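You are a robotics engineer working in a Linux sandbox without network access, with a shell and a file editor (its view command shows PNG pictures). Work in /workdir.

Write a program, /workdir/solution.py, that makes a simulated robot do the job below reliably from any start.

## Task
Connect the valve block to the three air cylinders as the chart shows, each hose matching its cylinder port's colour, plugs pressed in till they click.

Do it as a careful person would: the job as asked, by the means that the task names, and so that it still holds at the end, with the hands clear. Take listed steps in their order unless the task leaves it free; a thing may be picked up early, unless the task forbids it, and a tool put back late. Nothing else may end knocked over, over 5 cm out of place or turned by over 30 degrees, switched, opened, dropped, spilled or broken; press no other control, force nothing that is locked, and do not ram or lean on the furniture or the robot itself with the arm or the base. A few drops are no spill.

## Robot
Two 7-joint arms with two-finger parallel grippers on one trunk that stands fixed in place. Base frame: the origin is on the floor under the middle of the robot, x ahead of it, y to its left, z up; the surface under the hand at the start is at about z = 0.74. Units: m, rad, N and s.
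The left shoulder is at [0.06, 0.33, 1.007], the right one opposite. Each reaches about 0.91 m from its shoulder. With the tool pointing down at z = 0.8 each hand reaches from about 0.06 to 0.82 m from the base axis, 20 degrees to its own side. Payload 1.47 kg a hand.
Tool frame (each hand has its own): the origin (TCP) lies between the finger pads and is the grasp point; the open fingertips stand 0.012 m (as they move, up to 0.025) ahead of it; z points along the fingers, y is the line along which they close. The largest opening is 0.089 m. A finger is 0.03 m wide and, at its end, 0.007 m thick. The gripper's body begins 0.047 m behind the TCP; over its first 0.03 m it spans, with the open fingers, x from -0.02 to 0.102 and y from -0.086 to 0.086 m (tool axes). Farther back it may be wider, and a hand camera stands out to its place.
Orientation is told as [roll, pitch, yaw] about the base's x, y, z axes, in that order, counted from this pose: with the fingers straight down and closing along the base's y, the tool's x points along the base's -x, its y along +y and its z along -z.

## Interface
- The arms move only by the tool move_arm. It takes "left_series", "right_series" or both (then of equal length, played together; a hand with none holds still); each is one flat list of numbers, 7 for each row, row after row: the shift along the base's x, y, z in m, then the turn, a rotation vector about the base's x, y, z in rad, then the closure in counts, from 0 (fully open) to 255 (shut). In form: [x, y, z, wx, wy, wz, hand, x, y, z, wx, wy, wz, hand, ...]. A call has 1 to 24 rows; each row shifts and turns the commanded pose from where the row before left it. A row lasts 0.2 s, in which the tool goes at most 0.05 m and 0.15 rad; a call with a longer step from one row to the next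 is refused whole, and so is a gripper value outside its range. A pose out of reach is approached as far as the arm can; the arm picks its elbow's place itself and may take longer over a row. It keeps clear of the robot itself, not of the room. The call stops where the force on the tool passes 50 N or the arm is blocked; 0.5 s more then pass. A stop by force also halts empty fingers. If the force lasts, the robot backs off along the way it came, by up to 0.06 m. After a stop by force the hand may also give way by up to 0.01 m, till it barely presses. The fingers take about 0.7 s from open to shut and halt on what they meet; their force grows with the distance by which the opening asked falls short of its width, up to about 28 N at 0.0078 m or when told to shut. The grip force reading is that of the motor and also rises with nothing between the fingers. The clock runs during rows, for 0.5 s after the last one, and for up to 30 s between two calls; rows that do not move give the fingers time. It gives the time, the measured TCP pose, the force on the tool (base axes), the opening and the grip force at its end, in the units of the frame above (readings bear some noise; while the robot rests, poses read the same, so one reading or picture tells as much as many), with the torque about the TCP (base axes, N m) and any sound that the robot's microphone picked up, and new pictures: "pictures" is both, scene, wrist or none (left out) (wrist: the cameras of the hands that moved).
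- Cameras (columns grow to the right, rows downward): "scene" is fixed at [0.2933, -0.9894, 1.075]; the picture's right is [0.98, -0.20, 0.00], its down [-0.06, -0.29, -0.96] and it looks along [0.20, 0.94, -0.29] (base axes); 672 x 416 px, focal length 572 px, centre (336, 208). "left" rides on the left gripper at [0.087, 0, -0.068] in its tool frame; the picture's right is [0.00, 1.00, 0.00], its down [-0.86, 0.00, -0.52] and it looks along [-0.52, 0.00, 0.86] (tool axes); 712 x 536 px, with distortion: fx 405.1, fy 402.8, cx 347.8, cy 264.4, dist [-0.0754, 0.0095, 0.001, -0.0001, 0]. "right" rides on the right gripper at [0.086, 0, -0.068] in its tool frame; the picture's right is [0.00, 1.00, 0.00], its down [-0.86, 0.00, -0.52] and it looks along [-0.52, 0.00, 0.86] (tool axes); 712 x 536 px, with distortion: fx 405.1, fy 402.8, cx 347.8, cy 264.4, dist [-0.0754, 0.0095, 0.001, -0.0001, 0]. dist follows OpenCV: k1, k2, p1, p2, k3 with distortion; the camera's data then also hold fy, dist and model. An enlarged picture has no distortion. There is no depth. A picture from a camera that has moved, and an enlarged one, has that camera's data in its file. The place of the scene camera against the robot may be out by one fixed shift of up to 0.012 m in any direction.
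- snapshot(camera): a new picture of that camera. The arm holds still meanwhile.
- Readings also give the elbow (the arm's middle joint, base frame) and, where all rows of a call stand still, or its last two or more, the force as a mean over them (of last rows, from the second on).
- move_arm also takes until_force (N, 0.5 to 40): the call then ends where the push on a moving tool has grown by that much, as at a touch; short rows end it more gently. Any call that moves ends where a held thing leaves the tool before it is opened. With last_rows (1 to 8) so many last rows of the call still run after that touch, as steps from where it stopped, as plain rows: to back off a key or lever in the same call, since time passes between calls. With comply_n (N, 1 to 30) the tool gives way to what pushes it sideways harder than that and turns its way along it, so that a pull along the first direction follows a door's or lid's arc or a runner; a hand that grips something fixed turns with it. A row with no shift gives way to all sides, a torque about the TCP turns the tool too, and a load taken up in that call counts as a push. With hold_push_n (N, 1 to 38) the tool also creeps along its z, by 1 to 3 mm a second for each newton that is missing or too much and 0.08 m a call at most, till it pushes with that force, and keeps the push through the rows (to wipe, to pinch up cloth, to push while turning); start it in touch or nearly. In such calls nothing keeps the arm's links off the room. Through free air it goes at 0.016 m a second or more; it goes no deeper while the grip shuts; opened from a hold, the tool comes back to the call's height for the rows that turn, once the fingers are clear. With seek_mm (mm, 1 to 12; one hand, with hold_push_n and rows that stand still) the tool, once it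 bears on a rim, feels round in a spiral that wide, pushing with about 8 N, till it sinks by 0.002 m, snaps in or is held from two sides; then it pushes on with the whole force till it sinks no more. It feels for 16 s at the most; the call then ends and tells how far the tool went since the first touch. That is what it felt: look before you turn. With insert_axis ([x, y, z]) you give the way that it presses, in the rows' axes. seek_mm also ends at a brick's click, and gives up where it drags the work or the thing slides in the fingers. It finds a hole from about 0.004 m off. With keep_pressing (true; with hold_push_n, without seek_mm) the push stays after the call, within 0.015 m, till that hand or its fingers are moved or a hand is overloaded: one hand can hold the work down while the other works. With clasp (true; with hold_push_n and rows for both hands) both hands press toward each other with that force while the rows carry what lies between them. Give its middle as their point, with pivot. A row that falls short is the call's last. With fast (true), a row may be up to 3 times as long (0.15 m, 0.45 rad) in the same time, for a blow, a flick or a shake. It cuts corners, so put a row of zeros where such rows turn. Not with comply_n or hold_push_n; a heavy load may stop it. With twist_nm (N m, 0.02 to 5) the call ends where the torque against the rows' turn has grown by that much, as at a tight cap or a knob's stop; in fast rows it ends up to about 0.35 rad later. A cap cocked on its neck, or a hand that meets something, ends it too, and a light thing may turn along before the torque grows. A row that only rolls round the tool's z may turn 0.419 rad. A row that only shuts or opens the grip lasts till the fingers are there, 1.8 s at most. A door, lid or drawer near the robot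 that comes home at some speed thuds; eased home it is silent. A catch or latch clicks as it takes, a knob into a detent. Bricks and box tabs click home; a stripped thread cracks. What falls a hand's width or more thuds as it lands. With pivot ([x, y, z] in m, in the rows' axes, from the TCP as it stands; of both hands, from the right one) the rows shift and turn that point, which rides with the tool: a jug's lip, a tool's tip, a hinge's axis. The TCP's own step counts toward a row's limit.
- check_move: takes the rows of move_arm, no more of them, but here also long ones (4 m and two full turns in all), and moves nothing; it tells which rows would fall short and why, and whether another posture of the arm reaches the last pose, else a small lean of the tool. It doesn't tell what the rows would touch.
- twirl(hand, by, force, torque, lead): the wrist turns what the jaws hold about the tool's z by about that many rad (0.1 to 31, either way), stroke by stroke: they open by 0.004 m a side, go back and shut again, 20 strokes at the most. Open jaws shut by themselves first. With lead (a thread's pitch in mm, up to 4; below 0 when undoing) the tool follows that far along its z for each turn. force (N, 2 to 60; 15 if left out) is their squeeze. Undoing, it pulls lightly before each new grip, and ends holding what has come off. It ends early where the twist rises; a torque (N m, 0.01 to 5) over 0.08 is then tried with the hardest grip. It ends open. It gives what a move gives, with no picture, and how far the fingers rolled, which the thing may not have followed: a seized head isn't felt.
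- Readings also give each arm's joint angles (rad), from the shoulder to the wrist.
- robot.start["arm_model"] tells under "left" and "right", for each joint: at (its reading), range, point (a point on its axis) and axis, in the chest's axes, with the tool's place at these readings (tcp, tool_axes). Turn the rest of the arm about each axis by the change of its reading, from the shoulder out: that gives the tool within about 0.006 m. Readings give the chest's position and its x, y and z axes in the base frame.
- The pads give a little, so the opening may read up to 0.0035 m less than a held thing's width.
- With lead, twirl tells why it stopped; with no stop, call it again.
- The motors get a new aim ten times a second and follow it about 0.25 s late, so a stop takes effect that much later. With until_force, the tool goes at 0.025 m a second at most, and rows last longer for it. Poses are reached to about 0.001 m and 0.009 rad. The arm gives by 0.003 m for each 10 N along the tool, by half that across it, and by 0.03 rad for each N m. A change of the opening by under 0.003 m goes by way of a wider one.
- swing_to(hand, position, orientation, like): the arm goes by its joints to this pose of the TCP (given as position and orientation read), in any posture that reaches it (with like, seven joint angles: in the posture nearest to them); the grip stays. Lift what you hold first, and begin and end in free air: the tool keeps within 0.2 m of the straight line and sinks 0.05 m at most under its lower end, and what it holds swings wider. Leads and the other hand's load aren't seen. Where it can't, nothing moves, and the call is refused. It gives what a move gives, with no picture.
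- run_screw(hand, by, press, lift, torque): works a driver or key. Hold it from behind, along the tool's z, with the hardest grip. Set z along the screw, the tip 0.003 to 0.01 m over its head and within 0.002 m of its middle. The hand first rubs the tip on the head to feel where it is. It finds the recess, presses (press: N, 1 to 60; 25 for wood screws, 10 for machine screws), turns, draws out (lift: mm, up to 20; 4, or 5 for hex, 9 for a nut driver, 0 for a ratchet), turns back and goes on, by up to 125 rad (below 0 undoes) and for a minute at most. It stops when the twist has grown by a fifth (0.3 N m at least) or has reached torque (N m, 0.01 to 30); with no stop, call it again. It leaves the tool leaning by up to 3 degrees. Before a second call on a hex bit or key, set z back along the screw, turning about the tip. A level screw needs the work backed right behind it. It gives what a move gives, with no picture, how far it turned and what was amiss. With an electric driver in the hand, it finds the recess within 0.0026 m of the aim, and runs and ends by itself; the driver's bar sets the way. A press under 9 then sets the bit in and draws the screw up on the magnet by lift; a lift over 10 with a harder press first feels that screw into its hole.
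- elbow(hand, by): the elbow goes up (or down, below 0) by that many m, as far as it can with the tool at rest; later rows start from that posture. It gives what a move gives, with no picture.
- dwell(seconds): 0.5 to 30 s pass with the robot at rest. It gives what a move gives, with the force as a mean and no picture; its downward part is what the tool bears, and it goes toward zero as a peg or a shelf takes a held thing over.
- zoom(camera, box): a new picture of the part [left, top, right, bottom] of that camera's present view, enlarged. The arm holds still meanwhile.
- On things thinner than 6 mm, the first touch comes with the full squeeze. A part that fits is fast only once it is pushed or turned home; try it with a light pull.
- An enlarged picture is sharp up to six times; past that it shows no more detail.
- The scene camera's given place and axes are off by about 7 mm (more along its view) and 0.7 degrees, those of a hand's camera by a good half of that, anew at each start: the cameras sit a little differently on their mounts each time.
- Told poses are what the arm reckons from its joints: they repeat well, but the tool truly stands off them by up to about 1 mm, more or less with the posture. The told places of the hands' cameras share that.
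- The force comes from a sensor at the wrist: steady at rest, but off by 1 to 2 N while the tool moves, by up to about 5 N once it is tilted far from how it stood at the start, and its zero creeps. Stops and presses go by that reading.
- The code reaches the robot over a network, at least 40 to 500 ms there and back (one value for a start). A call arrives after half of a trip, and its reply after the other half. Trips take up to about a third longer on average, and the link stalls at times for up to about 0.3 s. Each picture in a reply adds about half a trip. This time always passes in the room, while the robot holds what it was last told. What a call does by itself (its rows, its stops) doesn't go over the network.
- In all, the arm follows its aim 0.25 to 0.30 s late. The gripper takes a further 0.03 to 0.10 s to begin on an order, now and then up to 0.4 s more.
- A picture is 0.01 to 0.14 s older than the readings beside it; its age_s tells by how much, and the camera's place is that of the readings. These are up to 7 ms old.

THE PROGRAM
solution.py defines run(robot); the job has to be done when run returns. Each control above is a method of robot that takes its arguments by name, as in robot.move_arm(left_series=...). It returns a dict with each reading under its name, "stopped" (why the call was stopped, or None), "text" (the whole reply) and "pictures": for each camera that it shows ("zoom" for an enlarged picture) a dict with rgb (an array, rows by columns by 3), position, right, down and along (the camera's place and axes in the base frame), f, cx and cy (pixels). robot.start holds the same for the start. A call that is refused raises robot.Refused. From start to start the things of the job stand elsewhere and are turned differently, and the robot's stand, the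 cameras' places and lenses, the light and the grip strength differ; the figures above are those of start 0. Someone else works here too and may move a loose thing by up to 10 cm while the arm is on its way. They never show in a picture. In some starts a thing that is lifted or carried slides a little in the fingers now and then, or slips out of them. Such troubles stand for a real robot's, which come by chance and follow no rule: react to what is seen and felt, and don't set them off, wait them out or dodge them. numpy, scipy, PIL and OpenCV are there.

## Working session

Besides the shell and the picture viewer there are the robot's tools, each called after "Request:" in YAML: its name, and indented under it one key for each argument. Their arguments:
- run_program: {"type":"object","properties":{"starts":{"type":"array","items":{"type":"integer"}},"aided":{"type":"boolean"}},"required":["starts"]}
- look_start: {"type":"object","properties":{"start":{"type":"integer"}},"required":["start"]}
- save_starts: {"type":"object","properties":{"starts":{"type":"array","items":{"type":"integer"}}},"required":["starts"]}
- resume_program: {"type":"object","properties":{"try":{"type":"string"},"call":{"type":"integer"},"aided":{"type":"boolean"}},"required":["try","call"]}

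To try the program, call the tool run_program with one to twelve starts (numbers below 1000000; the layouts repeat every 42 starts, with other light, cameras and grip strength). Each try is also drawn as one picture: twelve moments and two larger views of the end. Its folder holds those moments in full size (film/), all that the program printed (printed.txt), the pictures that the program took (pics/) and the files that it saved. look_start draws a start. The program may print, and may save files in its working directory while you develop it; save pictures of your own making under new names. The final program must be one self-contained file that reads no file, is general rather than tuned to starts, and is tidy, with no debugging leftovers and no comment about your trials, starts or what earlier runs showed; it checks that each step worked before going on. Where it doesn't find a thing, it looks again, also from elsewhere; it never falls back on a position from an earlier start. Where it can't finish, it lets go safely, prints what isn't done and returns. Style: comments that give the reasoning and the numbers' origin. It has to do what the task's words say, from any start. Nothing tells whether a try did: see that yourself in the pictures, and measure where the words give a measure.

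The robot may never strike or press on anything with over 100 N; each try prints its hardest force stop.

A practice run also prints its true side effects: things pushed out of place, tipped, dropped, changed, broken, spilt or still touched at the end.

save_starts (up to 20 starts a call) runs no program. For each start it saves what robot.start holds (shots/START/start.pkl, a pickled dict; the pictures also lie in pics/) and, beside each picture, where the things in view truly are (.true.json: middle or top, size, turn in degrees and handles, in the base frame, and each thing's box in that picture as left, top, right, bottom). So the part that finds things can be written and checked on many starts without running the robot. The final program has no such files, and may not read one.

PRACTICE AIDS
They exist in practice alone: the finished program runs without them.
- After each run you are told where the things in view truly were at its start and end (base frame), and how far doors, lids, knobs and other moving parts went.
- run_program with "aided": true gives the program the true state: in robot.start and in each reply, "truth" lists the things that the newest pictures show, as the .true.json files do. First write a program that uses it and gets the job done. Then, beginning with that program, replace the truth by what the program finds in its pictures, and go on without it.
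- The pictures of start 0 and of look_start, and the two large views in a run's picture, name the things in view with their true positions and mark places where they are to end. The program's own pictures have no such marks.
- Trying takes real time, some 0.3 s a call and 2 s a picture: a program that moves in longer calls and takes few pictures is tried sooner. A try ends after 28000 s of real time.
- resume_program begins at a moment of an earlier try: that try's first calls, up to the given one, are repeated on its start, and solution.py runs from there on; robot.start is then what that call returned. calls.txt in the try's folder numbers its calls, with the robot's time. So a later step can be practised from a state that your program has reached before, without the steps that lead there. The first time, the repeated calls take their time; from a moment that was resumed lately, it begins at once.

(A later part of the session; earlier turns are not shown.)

Request:
run_program:
  starts: [48,50,52,53,64,73,85,86,89,105]
  aided: false

```text
start 48: the program ran to its end; ended at 1597 s after 756 calls; force stops 0; side effects: none; picture: runs/039_start48/film.png
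truly, at the start (base frame, m): blue air hose middle [0.637, 0.275, 0.743]; blue hose plug middle [0.515, 0.314, 0.747], turned -97.0 degrees; blue hose plug middle [0.509, 0.267, 0.747], turned -97.0 degrees; red air hose middle [0.536, -0.175, 0.743]; red hose plug middle [0.428, -0.144, 0.747], turned -118.0 degrees; red hose plug middle [0.406, -0.185, 0.747], turned -118.0 degrees; blue air hose middle [0.497, 0.329, 0.744]; blue hose plug middle [0.419, 0.318, 0.747], turned -125.0 degrees; blue hose plug middle [0.392, 0.28, 0.747], turned -125.0 degrees; blue air hose middle [0.726, 0.475, 0.743]; blue hose plug middle [0.611, 0.531, 0.747], turned -106.0 degrees; blue hose plug middle [0.598, 0.486, 0.747], turned -106.0 degrees; red air hose middle [0.667, -0.194, 0.743]; red hose plug middle [0.539, -0.21, 0.747], turned -73.0 degrees; red hose plug middle [0.553, -0.254, 0.747], turned -73.0 degrees; red air hose middle [0.562, -0.291, 0.743]
truly, at the end (base frame, m): blue air hose middle [0.56, 0.039, 0.801]; blue hose plug middle [0.478, 0.116, 0.787], turned -85.0 degrees; blue hose plug middle [0.57, 0.0, 0.788], turned -30.0 degrees; red air hose middle [0.582, 0.032, 0.818]; red hose plug middle [0.478, -0.01, 0.787], turned -80.0 degrees; red hose plug middle [0.65, 0.095, 0.787], turned 107.0 degrees; blue air hose middle [0.56, 0.164, 0.877]; blue hose plug middle [0.57, 0.095, 0.787], turned -31.0 degrees; blue hose plug middle [0.478, 0.2, 0.787], turned -136.0 degrees; blue air hose middle [0.552, 0.117, 0.883]; blue hose plug middle [0.478, 0.074, 0.787], turned 163.0 degrees; blue hose plug middle [0.57, 0.19, 0.787], turned -159.0 degrees; red air hose middle [0.59, 0.146, 0.885]; red hose plug middle [0.478, 0.158, 0.787], turned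 -71.0 degrees; red hose plug middle [0.65, 0.19, 0.787], turned -14.0 degrees; red air hose middle [0.569, 0.045, 0.883]

start 50: the program ran to its end; ended at 2745 s after 1121 calls; force stops 0; side effects: none; picture: runs/039_start50/film.png
truly, at the start (base frame, m): blue air hose middle [0.736, 0.338, 0.744]; blue hose plug middle [0.622, 0.28, 0.747], turned -52.0 degrees; blue hose plug middle [0.65, 0.243, 0.747], turned -52.0 degrees; red air hose middle [0.697, -0.221, 0.744]; red hose plug middle [0.587, -0.151, 0.747], turned -112.0 degrees; red hose plug middle [0.572, -0.2, 0.747], turned -110.0 degrees; blue air hose middle [0.64, 0.39, 0.743]; blue hose plug middle [0.514, 0.416, 0.747], turned -91.0 degrees; blue hose plug middle [0.513, 0.369, 0.747], turned -91.0 degrees; blue air hose middle [0.797, 0.4, 0.744]; blue hose plug middle [0.702, 0.487, 0.747], turned -122.0 degrees; blue hose plug middle [0.678, 0.447, 0.747], turned -123.0 degrees; red air hose middle [0.815, -0.257, 0.744]; red hose plug middle [0.691, -0.213, 0.747], turned -103.0 degrees; red hose plug middle [0.688, -0.294, 0.747], turned -83.0 degrees; red air hose middle [0.683, -0.221, 0.746]
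truly, at the end (base frame, m): blue air hose middle [0.678, 0.119, 0.831]; blue hose plug middle [0.67, 0.045, 0.787], turned 163.0 degrees; blue hose plug middle [0.578, 0.15, 0.787], turned -111.0 degrees; red air hose middle [0.637, 0.044, 0.849]; red hose plug middle [0.578, -0.06, 0.787], turned -81.0 degrees; red hose plug middle [0.75, 0.045, 0.787], turned 41.0 degrees; blue air hose middle [0.603, 0.026, 0.81]; blue hose plug middle [0.67, -0.049, 0.787], turned -19.0 degrees; blue hose plug middle [0.578, 0.066, 0.787], turned -79.0 degrees; blue air hose middle [0.662, 0.055, 0.867]; blue hose plug middle [0.578, 0.024, 0.788], turned 97.0 degrees; blue hose plug middle [0.67, 0.14, 0.787], turned -151.0 degrees; red air hose middle [0.657, 0.171, 0.806]; red hose plug middle [0.75, 0.14, 0.787], turned -73.0 degrees; red hose plug middle [0.578, 0.108, 0.787], turned -63.0 degrees; red air hose middle [0.64, -0.032, 0.854]

start 52: the program ran to its end; ended at 1701 s after 793 calls; force stops 0; side effects: none; picture: runs/039_start52/film.png
truly, at the start (base frame, m): blue air hose middle [0.589, 0.275, 0.743]; blue hose plug middle [0.466, 0.311, 0.747], turned -96.0 degrees; blue hose plug middle [0.462, 0.264, 0.747], turned -96.0 degrees; red air hose middle [0.67, -0.119, 0.743]; red hose plug middle [0.541, -0.134, 0.747], turned -70.0 degrees; red hose plug middle [0.557, -0.178, 0.747], turned -70.0 degrees; blue air hose middle [0.686, 0.355, 0.743]; blue hose plug middle [0.558, 0.357, 0.747], turned -81.0 degrees; blue hose plug middle [0.566, 0.311, 0.747], turned -81.0 degrees; blue air hose middle [0.668, 0.428, 0.743]; blue hose plug middle [0.546, 0.467, 0.747], turned -97.0 degrees; blue hose plug middle [0.54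, 0.421, 0.747], turned -97.0 degrees; red air hose middle [0.589, -0.266, 0.743]; red hose plug middle [0.476, -0.207, 0.747], turned -107.0 degrees; red hose plug middle [0.462, -0.251, 0.747], turned -107.0 degrees; red air hose middle [0.739, -0.265, 0.744]
truly, at the end (base frame, m): blue air hose middle [0.615, -0.011, 0.801]; blue hose plug middle [0.62, -0.05, 0.787], turned -139.0 degrees; blue hose plug middle [0.528, 0.066, 0.787], turned -80.0 degrees; red air hose middle [0.634, 0.074, 0.861]; red hose plug middle [0.7, 0.14, 0.787], turned 169.0 degrees; red hose plug middle [0.528, 0.108, 0.787], turned -73.0 degrees; blue air hose middle [0.576, 0.048, 0.818]; blue hose plug middle [0.62, 0.045, 0.787], turned 62.0 degrees; blue hose plug middle [0.528, 0.15, 0.787], turned -101.0 degrees; blue air hose middle [0.61, 0.048, 0.847]; blue hose plug middle [0.528, 0.024, 0.787], turned 129.0 degrees; blue hose plug middle [0.62, 0.14, 0.787], turned -152.0 degrees; red air hose middle [0.617, -0.043, 0.896]; red hose plug middle [0.7, -0.05, 0.787], turned -19.0 degrees; red hose plug middle [0.528, -0.018, 0.787], turned -34.0 degrees; red air hose middle [0.609, 0.017, 0.893]

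start 53: the program ran to its end; ended at 2414 s after 1192 calls; force stops 0; side effects: none; picture: runs/039_start53/film.png
truly, at the start (base frame, m): blue air hose middle [0.747, 0.061, 0.743]; blue hose plug middle [0.641, 0.132, 0.747], turned -113.0 degrees; blue hose plug middle [0.622, 0.089, 0.747], turned -113.0 degrees; red air hose middle [0.547, -0.263, 0.744]; red hose plug middle [0.426, -0.222, 0.747], turned -78.0 degrees; red hose plug middle [0.444, -0.262, 0.747], turned -81.0 degrees; blue air hose middle [0.611, 0.183, 0.743]; blue hose plug middle [0.483, 0.198, 0.747], turned -86.0 degrees; blue hose plug middle [0.487, 0.151, 0.747], turned -86.0 degrees; blue air hose middle [0.588, 0.259, 0.743]; blue hose plug middle [0.472, 0.312, 0.747], turned -104.0 degrees; blue hose plug middle [0.46, 0.266, 0.747], turned -104.0 degrees; red air hose middle [0.688, -0.445, 0.743]; red hose plug middle [0.575, -0.383, 0.747], turned -108.0 degrees; red hose plug middle [0.561, -0.428, 0.747], turned -108.0 degrees; red air hose middle [0.741, -0.526, 0.743]
truly, at the end (base frame, m): blue air hose middle [0.592, -0.051, 0.884]; blue hose plug middle [0.62, -0.01, 0.787], turned -157.0 degrees; blue hose plug middle [0.528, -0.126, 0.787], turned -147.0 degrees; red air hose middle [0.623, -0.037, 0.888]; red hose plug middle [0.528, -0.042, 0.787], turned -76.0 degrees; red hose plug middle [0.7, -0.01, 0.787], turned -62.0 degrees; blue air hose middle [0.608, -0.143, 0.797]; blue hose plug middle [0.62, -0.2, 0.787], turned 63.0 degrees; blue hose plug middle [0.528, -0.084, 0.787], turned -131.0 degrees; blue air hose middle [0.566, -0.111, 0.842]; blue hose plug middle [0.62, -0.105, 0.787], turned 124.0 degrees; blue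 hose plug middle [0.528, 0.0, 0.787], turned -108.0 degrees; red air hose middle [0.655, -0.175, 0.815]; red hose plug middle [0.528, -0.21, 0.787], turned -77.0 degrees; red hose plug middle [0.7, -0.105, 0.787], turned 18.0 degrees; red air hose middle [0.625, -0.235, 0.868]

start 64: the program ran to its end; ended at 3620 s after 1548 calls; force stops 1, the hardest at 50 N; side effects: none; picture: runs/039_start64/film.png
truly, at the start (base frame, m): blue air hose middle [0.752, 0.363, 0.764]; blue hose plug middle [0.629, 0.349, 0.747], turned -70.0 degrees; blue hose plug middle [0.646, 0.304, 0.747], turned -70.0 degrees; red air hose middle [0.56, -0.087, 0.743]; red hose plug middle [0.432, -0.074, 0.747], turned -85.0 degrees; red hose plug middle [0.436, -0.121, 0.747], turned -85.0 degrees; blue air hose middle [0.613, 0.297, 0.743]; blue hose plug middle [0.486, 0.317, 0.747], turned -88.0 degrees; blue hose plug middle [0.488, 0.27, 0.747], turned -88.0 degrees; blue air hose middle [0.628, 0.487, 0.743]; blue hose plug middle [0.507, 0.53, 0.747], turned -99.0 degrees; blue hose plug middle [0.5, 0.483, 0.747], turned -99.0 degrees; red air hose middle [0.73, -0.225, 0.743]; red hose plug middle [0.61, -0.178, 0.747], turned -101.0 degrees; red hose plug middle [0.601, -0.224, 0.747], turned -101.0 degrees; red air hose middle [0.604, -0.337, 0.743]
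truly, at the end (base frame, m): blue air hose middle [0.625, 0.081, 0.828]; blue hose plug middle [0.528, 0.116, 0.787], turned 67.0 degrees; blue hose plug middle [0.62, 0.0, 0.787], turned 14.0 degrees; red air hose middle [0.625, 0.176, 0.897]; red hose plug middle [0.528, 0.158, 0.787], turned -65.0 degrees; red hose plug middle [0.7, 0.19, 0.787], turned -6.0 degrees; blue air hose middle [0.594, 0.158, 0.9]; blue hose plug middle [0.62, 0.095, 0.787], turned -151.0 degrees; blue hose plug middle [0.528, 0.2, 0.787], turned -100.0 degrees; blue air hose middle [0.649, 0.248, 0.772]; blue hose plug middle [0.749, 0.165, 0.747], turned -158.0 degrees; blue hose plug middle [0.621, 0.189, 0.793], turned 57.0 degrees; red air hose middle [0.635, 0.014, 0.82]; red hose plug middle [0.7, 0.095, 0.787], turned -34.0 degrees; red hose plug middle [0.528, -0.01, 0.787], turned -79.0 degrees; red air hose middle [0.623, 0.056, 0.875]
Not finished or not checked; the last trouble was that the hose is caught somewhere.
Not done: the blue hose between blue port 1 from the left and valve port 4

start 73: the program ran to its end; ended at 2076 s after 938 calls; force stops 0; side effects: none; picture: runs/039_start73/film.png
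truly, at the start (base frame, m): blue air hose middle [0.548, 0.078, 0.743]; blue hose plug middle [0.44, 0.108, 0.747], turned -119.0 degrees; blue hose plug middle [0.418, 0.067, 0.747], turned -119.0 degrees; red air hose middle [0.591, -0.385, 0.744]; red hose plug middle [0.493, -0.298, 0.747], turned -123.0 degrees; red hose plug middle [0.47, -0.348, 0.747], turned -118.0 degrees; blue air hose middle [0.711, 0.111, 0.743]; blue hose plug middle [0.596, 0.157, 0.747], turned -101.0 degrees; blue hose plug middle [0.587, 0.112, 0.747], turned -101.0 degrees; blue air hose middle [0.544, 0.212, 0.743]; blue hose plug middle [0.435, 0.279, 0.747], turned -111.0 degrees; blue hose plug middle [0.418, 0.235, 0.747], turned -111.0 degrees; red air hose middle [0.531, -0.386, 0.745]; red hose plug middle [0.402, -0.395, 0.747], turned -75.0 degrees; red hose plug middle [0.415, -0.439, 0.747], turned -73.0 degrees; red air hose middle [0.635, -0.614, 0.743]
truly, at the end (base frame, m): blue air hose middle [0.558, -0.034, 0.869]; blue hose plug middle [0.57, -0.01, 0.787], turned -151.0 degrees; blue hose plug middle [0.478, -0.126, 0.787], turned -74.0 degrees; red air hose middle [0.593, -0.082, 0.844]; red hose plug middle [0.478, -0.042, 0.787], turned -72.0 degrees; red hose plug middle [0.65, -0.01, 0.787], turned -20.0 degrees; blue air hose middle [0.511, -0.125, 0.823]; blue hose plug middle [0.57, -0.2, 0.787], turned 28.0 degrees; blue hose plug middle [0.478, -0.084, 0.787], turned -86.0 degrees; blue air hose middle [0.572, -0.023, 0.847]; blue hose plug middle [0.57, -0.105, 0.787], turned -98.0 degrees; blue hose plug middle [0.478, 0.0, 0.787], turned -95.0 degrees; red air hose middle [0.543, -0.114, 0.837]; red hose plug middle [0.478, -0.21,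 0.787], turned -95.0 degrees; red hose plug middle [0.65, -0.105, 0.787], turned 93.0 degrees; red air hose middle [0.569, -0.158, 0.886]

start 85: the program ran to its end; ended at 3650 s after 1624 calls; force stops 0; side effects: none; picture: runs/039_start85/film.png
truly, at the start (base frame, m): blue air hose middle [0.768, 0.353, 0.743]; blue hose plug middle [0.645, 0.318, 0.747], turned -63.0 degrees; blue hose plug middle [0.666, 0.276, 0.747], turned -63.0 degrees; red air hose middle [0.724, -0.061, 0.743]; red hose plug middle [0.612, -0.125, 0.747], turned -50.0 degrees; red hose plug middle [0.643, -0.161, 0.747], turned -50.0 degrees; blue air hose middle [0.611, 0.32, 0.743]; blue hose plug middle [0.483, 0.331, 0.747], turned -84.0 degrees; blue hose plug middle [0.487, 0.284, 0.747], turned -84.0 degrees; blue air hose middle [0.653, 0.548, 0.743]; blue hose plug middle [0.528, 0.518, 0.747], turned -66.0 degrees; blue hose plug middle [0.547, 0.475, 0.747], turned -66.0 degrees; red air hose middle [0.59, -0.164, 0.743]; red hose plug middle [0.478, -0.121, 0.747], turned -58.0 degrees; red hose plug middle [0.502, -0.161, 0.747], turned -58.0 degrees; red air hose middle [0.615, -0.406, 0.743]
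truly, at the end (base frame, m): blue air hose middle [0.579, 0.039, 0.798]; blue hose plug middle [0.528, 0.116, 0.787], turned -77.0 degrees; blue hose plug middle [0.62, 0.001, 0.787], turned -62.0 degrees; red air hose middle [0.629, -0.019, 0.808]; red hose plug middle [0.7, 0.095, 0.788], turned -146.0 degrees; red hose plug middle [0.528, -0.01, 0.787], turned -78.0 degrees; blue air hose middle [0.571, 0.132, 0.905]; blue hose plug middle [0.62, 0.095, 0.787], turned 169.0 degrees; blue hose plug middle [0.528, 0.2, 0.787], turned -104.0 degrees; blue air hose middle [0.653, 0.548, 0.743]; blue hose plug middle [0.528, 0.518, 0.747], turned -66.0 degrees; blue hose plug middle [0.547, 0.475, 0.747], turned -66.0 degrees; red air hose middle [0.646, 0.138, 0.812]; red hose plug middle [0.528, 0.158, 0.787], turned -68.0 degrees; red hose plug middle [0.7, 0.19, 0.787], turned -63.0 degrees; red air hose middle [0.641, -0.133, 0.78]
Not finished or not checked; the last trouble was that the plug did not get over its port.
Not done: the red hose between red port 3 from the left and valve port 5
Not done: the blue hose between blue port 1 from the left and valve port 4

start 86: the program ran to its end; ended at 1949 s after 894 calls; force stops 0; side effects: none; picture: runs/039_start86/film.png
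truly, at the start (base frame, m): blue air hose middle [0.807, 0.124, 0.743]; blue hose plug middle [0.687, 0.168, 0.747], turned -99.0 degrees; blue hose plug middle [0.679, 0.122, 0.747], turned -99.0 degrees; red air hose middle [0.765, -0.308, 0.743]; red hose plug middle [0.661, -0.243, 0.747], turned -121.0 degrees; red hose plug middle [0.636, -0.283, 0.747], turned -121.0 degrees; blue air hose middle [0.611, 0.249, 0.744]; blue hose plug middle [0.484, 0.254, 0.747], turned -83.0 degrees; blue hose plug middle [0.49, 0.207, 0.747], turned -83.0 degrees; blue air hose middle [0.684, 0.282, 0.743]; blue hose plug middle [0.558, 0.304, 0.747], turned -89.0 degrees; blue hose plug middle [0.558, 0.257, 0.747], turned -89.0 degrees; red air hose middle [0.838, -0.362, 0.744]; red hose plug middle [0.708, -0.346, 0.747], turned -67.0 degrees; red hose plug middle [0.726, -0.389, 0.747], turned -67.0 degrees; red air hose middle [0.619, -0.495, 0.743]
truly, at the end (base frame, m): blue air hose middle [0.641, -0.013, 0.895]; blue hose plug middle [0.578, -0.076, 0.787], turned -176.0 degrees; blue hose plug middle [0.67, 0.04, 0.787], turned -164.0 degrees; red air hose middle [0.665, 0.014, 0.893]; red hose plug middle [0.578, 0.008, 0.787], turned -78.0 degrees; red hose plug middle [0.75, 0.04, 0.787], turned -15.0 degrees; blue air hose middle [0.667, -0.057, 0.81]; blue hose plug middle [0.67, -0.149, 0.787], turned -133.0 degrees; blue hose plug middle [0.578, -0.034, 0.787], turned -84.0 degrees; blue air hose middle [0.643, 0.001, 0.891]; blue hose plug middle [0.67, -0.055, 0.787], turned -94.0 degrees; blue hose plug middle [0.578, 0.05, 0.787], turned -99.0 degrees; red air hose middle [0.666, -0.086, 0.855]; red hose plug middle [0.75, -0.15, 0.787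], turned -25.0 degrees; red hose plug middle [0.578, -0.118, 0.787], turned -23.0 degrees; red air hose middle [0.674, -0.073, 0.854]

start 89: the program ran to its end; ended at 2896 s after 1149 calls; force stops 1, the hardest at 50 N; side effects: none; picture: runs/039_start89/film.png
truly, at the start (base frame, m): blue air hose middle [0.579, 0.241, 0.743]; blue hose plug middle [0.466, 0.303, 0.747], turned -108.0 degrees; blue hose plug middle [0.451, 0.259, 0.747], turned -108.0 degrees; red air hose middle [0.593, -0.14, 0.743]; red hose plug middle [0.464, -0.149, 0.747], turned -73.0 degrees; red hose plug middle [0.477, -0.194, 0.747], turned -73.0 degrees; blue air hose middle [0.748, 0.383, 0.745]; blue hose plug middle [0.623, 0.41, 0.747], turned -90.0 degrees; blue hose plug middle [0.621, 0.362, 0.747], turned -92.0 degrees; blue air hose middle [0.688, 0.442, 0.745]; blue hose plug middle [0.563, 0.482, 0.747], turned -96.0 degrees; blue hose plug middle [0.564, 0.436, 0.747], turned -100.0 degrees; red air hose middle [0.564, -0.324, 0.743]; red hose plug middle [0.457, -0.259, 0.747], turned -118.0 degrees; red hose plug middle [0.436, -0.301, 0.747], turned -118.0 degrees; red air hose middle [0.669, -0.394, 0.743]
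truly, at the end (base frame, m): blue air hose middle [0.593, -0.004, 0.807]; blue hose plug middle [0.528, 0.066, 0.787], turned -78.0 degrees; blue hose plug middle [0.62, -0.05, 0.788], turned 126.0 degrees; red air hose middle [0.616, 0.192, 0.821]; red hose plug middle [0.528, 0.108, 0.787], turned -68.0 degrees; red hose plug middle [0.7, 0.14, 0.787], turned -24.0 degrees; blue air hose middle [0.626, 0.126, 0.814]; blue hose plug middle [0.62, 0.045, 0.787], turned -142.0 degrees; blue hose plug middle [0.528, 0.15, 0.787], turned -92.0 degrees; blue air hose middle [0.618, 0.046, 0.853]; blue hose plug middle [0.528, 0.024, 0.787], turned -123.0 degrees; blue hose plug middle [0.62, 0.14, 0.787], turned -135.0 degrees; red air hose middle [0.605, 0.047, 0.809]; red hose plug middle [0.528, -0.06, 0.787], turned -77.0 degrees; red hose plug middle [0.7, 0.045, 0.787], turned 3.0 degrees; red air hose middle [0.634, -0.089, 0.836]

start 105: the program ran to its end; ended at 2294 s after 1012 calls; force stops 0; side effects: none; picture: runs/039_start105/film.png
truly, at the start (base frame, m): blue air hose middle [0.764, 0.09, 0.744]; blue hose plug middle [0.64, 0.107, 0.747], turned -87.0 degrees; blue hose plug middle [0.642, 0.06, 0.747], turned -87.0 degrees; red air hose middle [0.77, -0.325, 0.743]; red hose plug middle [0.642, -0.311, 0.747], turned -87.0 degrees; red hose plug middle [0.644, -0.346, 0.747], turned -90.0 degrees; blue air hose middle [0.648, 0.147, 0.743]; blue hose plug middle [0.529, 0.195, 0.747], turned -101.0 degrees; blue hose plug middle [0.52, 0.149, 0.747], turned -101.0 degrees; blue air hose middle [0.797, 0.34, 0.743]; blue hose plug middle [0.669, 0.331, 0.747], turned -76.0 degrees; blue hose plug middle [0.68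, 0.286, 0.747], turned -76.0 degrees; red air hose middle [0.649, -0.389, 0.743]; red hose plug middle [0.521, -0.373, 0.747], turned -87.0 degrees; red hose plug middle [0.525, -0.42, 0.747], turned -86.0 degrees; red air hose middle [0.815, -0.488, 0.743]
truly, at the end (base frame, m): blue air hose middle [0.669, -0.112, 0.805]; blue hose plug middle [0.578, -0.084, 0.787], turned -68.0 degrees; blue hose plug middle [0.67, -0.2, 0.787], turned -30.0 degrees; red air hose middle [0.664, 0.032, 0.803]; red hose plug middle [0.578, -0.042, 0.787], turned -80.0 degrees; red hose plug middle [0.75, -0.01, 0.787], turned -28.0 degrees; blue air hose middle [0.633, -0.098, 0.8]; blue hose plug middle [0.67, -0.105, 0.787], turned -83.0 degrees; blue hose plug middle [0.578, 0.0, 0.787], turned -104.0 degrees; blue air hose middle [0.674, -0.099, 0.866]; blue hose plug middle [0.67, -0.01, 0.787], turned -148.0 degrees; blue hose plug middle [0.578, -0.126, 0.787], turned 41.0 degrees; red air hose middle [0.682, -0.187, 0.825]; red hose plug middle [0.578, -0.21, 0.787], turned -77.0 degrees; red hose plug middle [0.75, -0.105, 0.787], turned 50.0 degrees; red air hose middle [0.674, -0.172, 0.893]
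```

```bash
cd /workdir/runs; head -c 700 039_start85/calls.txt; echo; for s in 48 50 52 53 64 73 85 86 89 105; do echo $s $(grep -c -i "thud" 039_start$s/calls.txt) $(grep -c -i "pop" 039_start$s/calls.txt); done; ls 039_start85; ls 039_start85/pics | wc -l
```

```text
1 1.2 s move_arm
2 2.7 s move_arm
3 6.3 s swing_to
4 11.2 s swing_to
5 11.4 s snapshot
6 14.8 s swing_to
7 15.0 s snapshot
8 19.6 s swing_to
9 19.8 s snapshot
10 22.4 s swing_to
11 22.6 s snapshot
12 25.6 s swing_to
13 25.8 s snapshot
14 27.6 s swing_to
15 27.8 s snapshot
16 30.2 s swing_to
17 30.3 s snapshot
18 33.1 s swing_to
19 33.3 s snapshot
20 35.3 s swing_to
21 35.5 s snapshot
22 37.5 s swing_to
23 37.7 s snapshot
24 40.2 s swing_to
25 45.7 s swing_to
26 45.9 s snapshot
27 47.9 s swing_to
28 48.1 s snapshot
29 50.4 s swing_to
30 50.6 s snapshot
31 52.8 s swing_to
32 53.0 s snapshot
33 55.3 s swing_to
34 55.5 s snapshot
35 57.0 s swing_to
36 57.2 s snapshot
37 60.2 s swing_to
38 60.4 s
48 0 0
50 0 0
52 0 0
53 0 0
64 0 0
73 0 0
85 0 0
86 0 0
89 0 0
105 0 0
calls.txt
film
film.png
pics
printed.txt
solution.py
576
```

View /workdir/runs/039_start85/film.png

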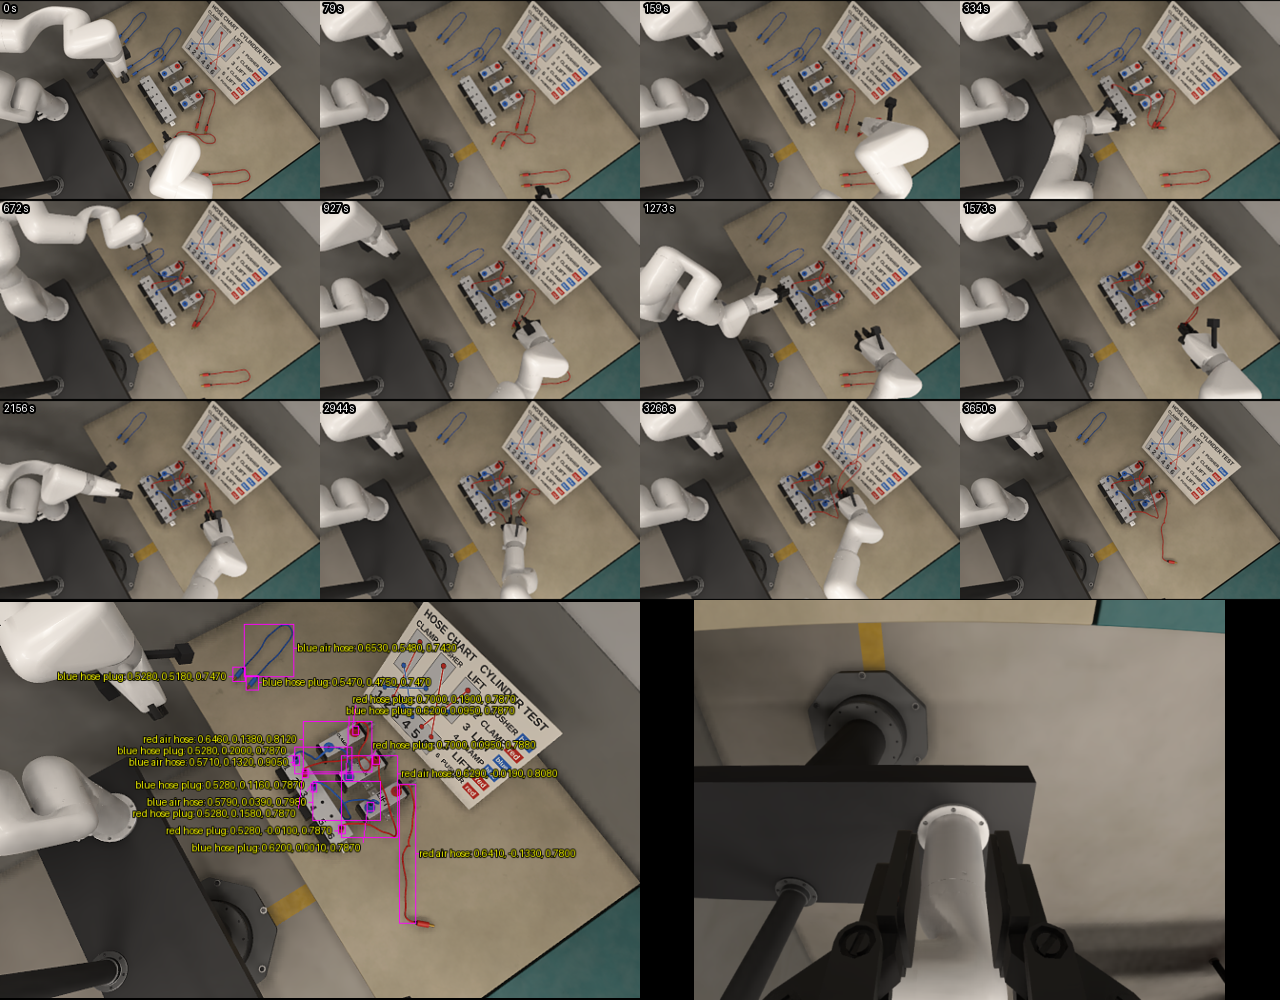

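View /workdir/runs/039_start64/film.png

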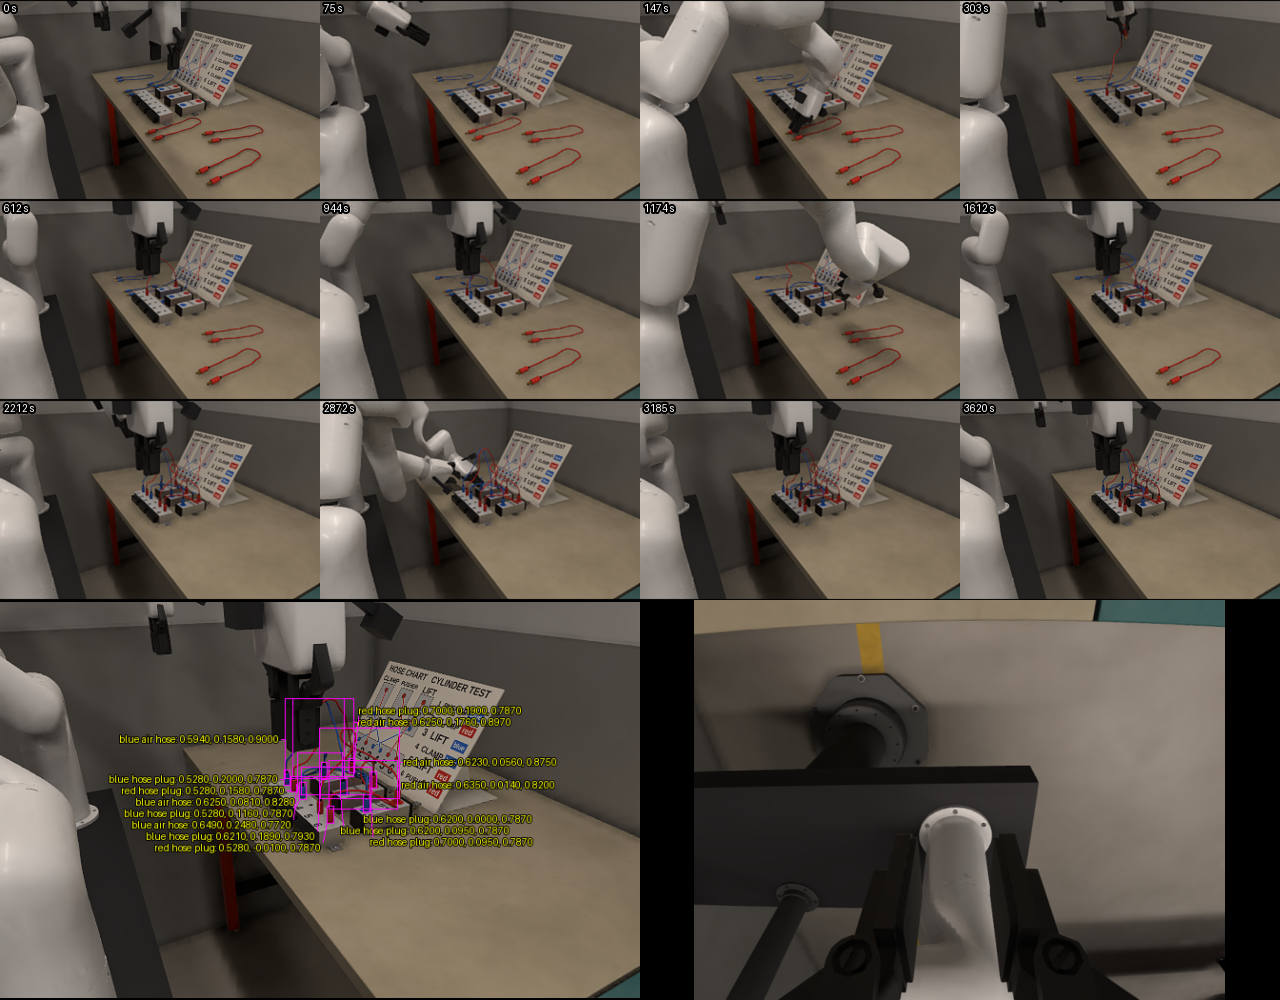

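```bash
cd /workdir; ls; cmp solution.py dev/final_v039.py && echo same; wc -l solution.py; grep -n "3600\|steps < 120" solution.py; nproc
```

```text
dev
pics
runs
shots
solution.py
start0
view
same
2240 solution.py
2220:    while not done and steps < 120 and job.link.readings["t"] < 3600:
2
```

```bash
cd /workdir; sed -n '/^def run(robot)/,$p' solution.py; ls tries 2>/dev/null | tail -20
```

```text
def run(robot):
    job, last_trouble = Job(robot), None
    # Without mishaps the job takes half an hour and about 30 steps: a look before each of the
    # twelve plugs. After twice that time, more handling would only tangle the hoses further.
    done, steps = False, 0
    while not done and steps < 120 and job.link.readings["t"] < 3600:
        steps += 1
        try:
            job.come_clear()
            done = job.step()
        except Trouble as trouble:
            last_trouble = trouble
        except (ArithmeticError, LookupError, ValueError, cv2.error) as error:
            last_trouble = f"the pictures made no sense ({error})"
            job.views.clear()
    if not done:
        print(f"Not finished or not checked; the last trouble was that {last_trouble}.")
    for colour, *ports in job.missing() + job.given_up:
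        print(f"Not done: the {colour} hose between", " and ".join(map(port_name, ports)))
    for key, rise in job.proud.items():
        print(f"The plug in {port_name(key)} may stand {1000 * rise:.0f} mm short of home.")
    for action in (job.come_clear, *(arm.park for arm in job.arms.values())):
        try:
            action()
        except Trouble as trouble:
            print("A hand may not be clear:", trouble)
```

```bash
cd /workdir; ls runs | tail -14; for d in $(ls -d runs/039* 2>/dev/null); do if [ -f $d/calls.txt ]; then echo $d $(tail -1 $d/calls.txt | cut -c1-60) pics $(ls $d/pics | grep -c png) $(stat -c %y $d/calls.txt | cut -c12-19); else for e in $d/*/; do echo $e $(tail -1 $e/calls.txt | cut -c1-60) pics $(ls $e/pics | grep -c png) $(stat -c %y $e/calls.txt | cut -c12-19) first $(stat -c %y $e/pics/$(ls $e/pics | head -1) | cut -c12-19); done; fi; done; sed -n 1,40p solution.py; grep -n "^class \|^def " solution.py | head -80
```

```text
038_start57
038_start63
038_start72
038_start84
039_start105
039_start48
039_start50
039_start52
039_start53
039_start64
039_start73
039_start85
039_start86
039_start89
runs/039_start105 1009 2293.5 s swing_to pics 200 00:00:00
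runs/039_start48 754 1596.7 s swing_to pics 143 00:00:00
runs/039_start50 1120 2745.1 s swing_to pics 225 00:00:00
runs/039_start52 792 1701.1 s swing_to pics 164 00:00:00
runs/039_start53 1189 2414.3 s swing_to pics 200 00:00:00
runs/039_start64 1524 3619.9 s swing_to pics 334 00:00:00
runs/039_start73 911 2075.8 s swing_to pics 160 00:00:00
runs/039_start85 1621 3650.1 s swing_to pics 288 00:00:00
runs/039_start86 893 1949.4 s swing_to pics 169 00:00:00
runs/039_start89 1147 2895.8 s swing_to pics 202 00:00:00
"""Connect the valve block to the three air cylinders as the chart shows."""
import collections
import itertools
import re

import cv2
import numpy as np
from scipy import ndimage
from scipy.optimize import least_squares
from scipy.spatial.transform import Rotation

X, Y, Z = np.eye(3)
DOWN = np.diag([-1.0, 1.0, -1.0])   # the tool's axes at orientation [0, 0, 0]
COLOURS, OPPOSITE = ("red", "blue"), {"red": "blue", "blue": "red"}
NO_SPHERES = np.zeros((0, 4))       # spheres are rows of middle and radius

# Sizes in m, measured by triangulation in the hand cameras' pictures.
TABLE = 0.74                        # from the task
PORT_Z = TABLE + 0.040              # the tops of the valve block and of the cylinders
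HOLE_R, RING_R = 0.004, 0.01375     # a port's hole, the coloured ring round a cylinder's port
PIN_R, PIN_L = 0.0035, 0.014        # a plug, from its tip backward: brass pin,
BARREL_R, BARREL_L = 0.007, 0.028   # coloured barrel
SLEEVE_L = 0.008                    # and black sleeve
HOSE_R, HOSE_L = 0.00225, 0.40       # the hose between two sleeves

# The ports in the fixture's frame: origin in the middle of the valve block's row of holes,
# x toward the cylinders, y to the left. Valve ports and cylinders are counted from the left.
PORTS = {("valve", k): (0.0, 0.105 - 0.042 * k) for k in range(6)}
PORTS.update({(colour, k): (x, 0.095 - 0.095 * k)
              for colour, x in (("blue", 0.092), ("red", 0.172)) for k in range(3)})


class Trouble(Exception):
    """A step did not work; the caller looks again and tries anew."""


class Refusal(Trouble):
    """A move was not made because there is no way for it."""


33:class Trouble(Exception):
37:class Refusal(Trouble):
41:def unit(v):
46:def norm(v):
50:def turn(vector):
55:def about(axis, degrees):
59:def turn_between(first, second):
64:def leaning(azimuth, lean):
69:def corrected(pose, screws, zeros):
77:class View:
175:class Camera:
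212:def hand_boxes(width):
231:def hand_points(width):
242:def hand_gaps(pose, width, points):
253:def hand_spheres(position, axes):
259:def box_planes(low, high, origin, axes):
265:class Room:
352:class Link:
369:class Arm:
785:def ring_score(view, colour, corner, cell, size):
794:def find_fixture(view):
814:def port_pixel(view, kind, port):
839:def calibrate(views, place):
875:class Chart:
959:def word(view, corner, column_step, row_step, size):
973:class Plug:
1017:def plug_misfit(views, colour, tips, ways):
1043:def mean_misfit(misfits, unseen):
1048:def fit_plug(views, guess, penalty, spread=0.002, swing=0.1, rounds=14):
1069:def sinking(room):
1077:def levelled(plug):
1086:def standing(room, colour, key, rise=0.0):
1091:def rise_in_port(views, room, colour, key):
1099:def sleeve_rise(view, port, colour):
1118:def sleeve_rises(views, plugs):
1129:def pin_seen(view, plug):
1136:def find_plugs(views, room, colour, seated):
1187:class Trail:
1249:class Hose:
1275:def pairings(items):
1285:def borne_out(views, colour, course):
1293:def find_hoses(views, room, plugs, expected):
1340:def gripping(plug, angle, roll, behind, bite):
1354:def crowding(pose, width, spheres):
1361:def pinching(pose, spheres):
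1367:def creeping(pose, points):
1373:def grips(arm, plug, angles, behind, bites, solid, soft):
1404:def in_hand(colour, angle, behind=BEHIND):
1410:def centred(held):
1415:def upright(held, tip, azimuth):
1421:def entries(arm, held, key, solid, soft, azimuths=range(-90, 91, 10), depth=PIN_L):
1454:def level(held, goal):
1466:def resting_places(arm, colour, reach, anchor, others):
1498:class Job:
2209:def port_name(key):
2215:def run(robot):
```

```bash
cd /workdir; sed -n '/^class Link/,/^class Arm/p' solution.py | head -90
```

```text
class Link:
    """The robot's controls, with the latest readings kept at hand."""

    def __init__(self, robot):
        self.robot, self.readings = robot, dict(robot.start)
        self.pops = 0                       # plugs heard to leave a port, and not yet known which

    def call(self, control, **arguments):
        try:
            reply = getattr(self.robot, control)(**arguments)
        except self.robot.Refused as refusal:
            raise Refusal(f"{control} was refused: {refusal}") from None
        self.readings.update(reply)
        self.pops += len(re.findall(r"\bpop\b", " ".join(re.findall("heard:.*", reply["text"]))))
        return reply


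class Arm:
```

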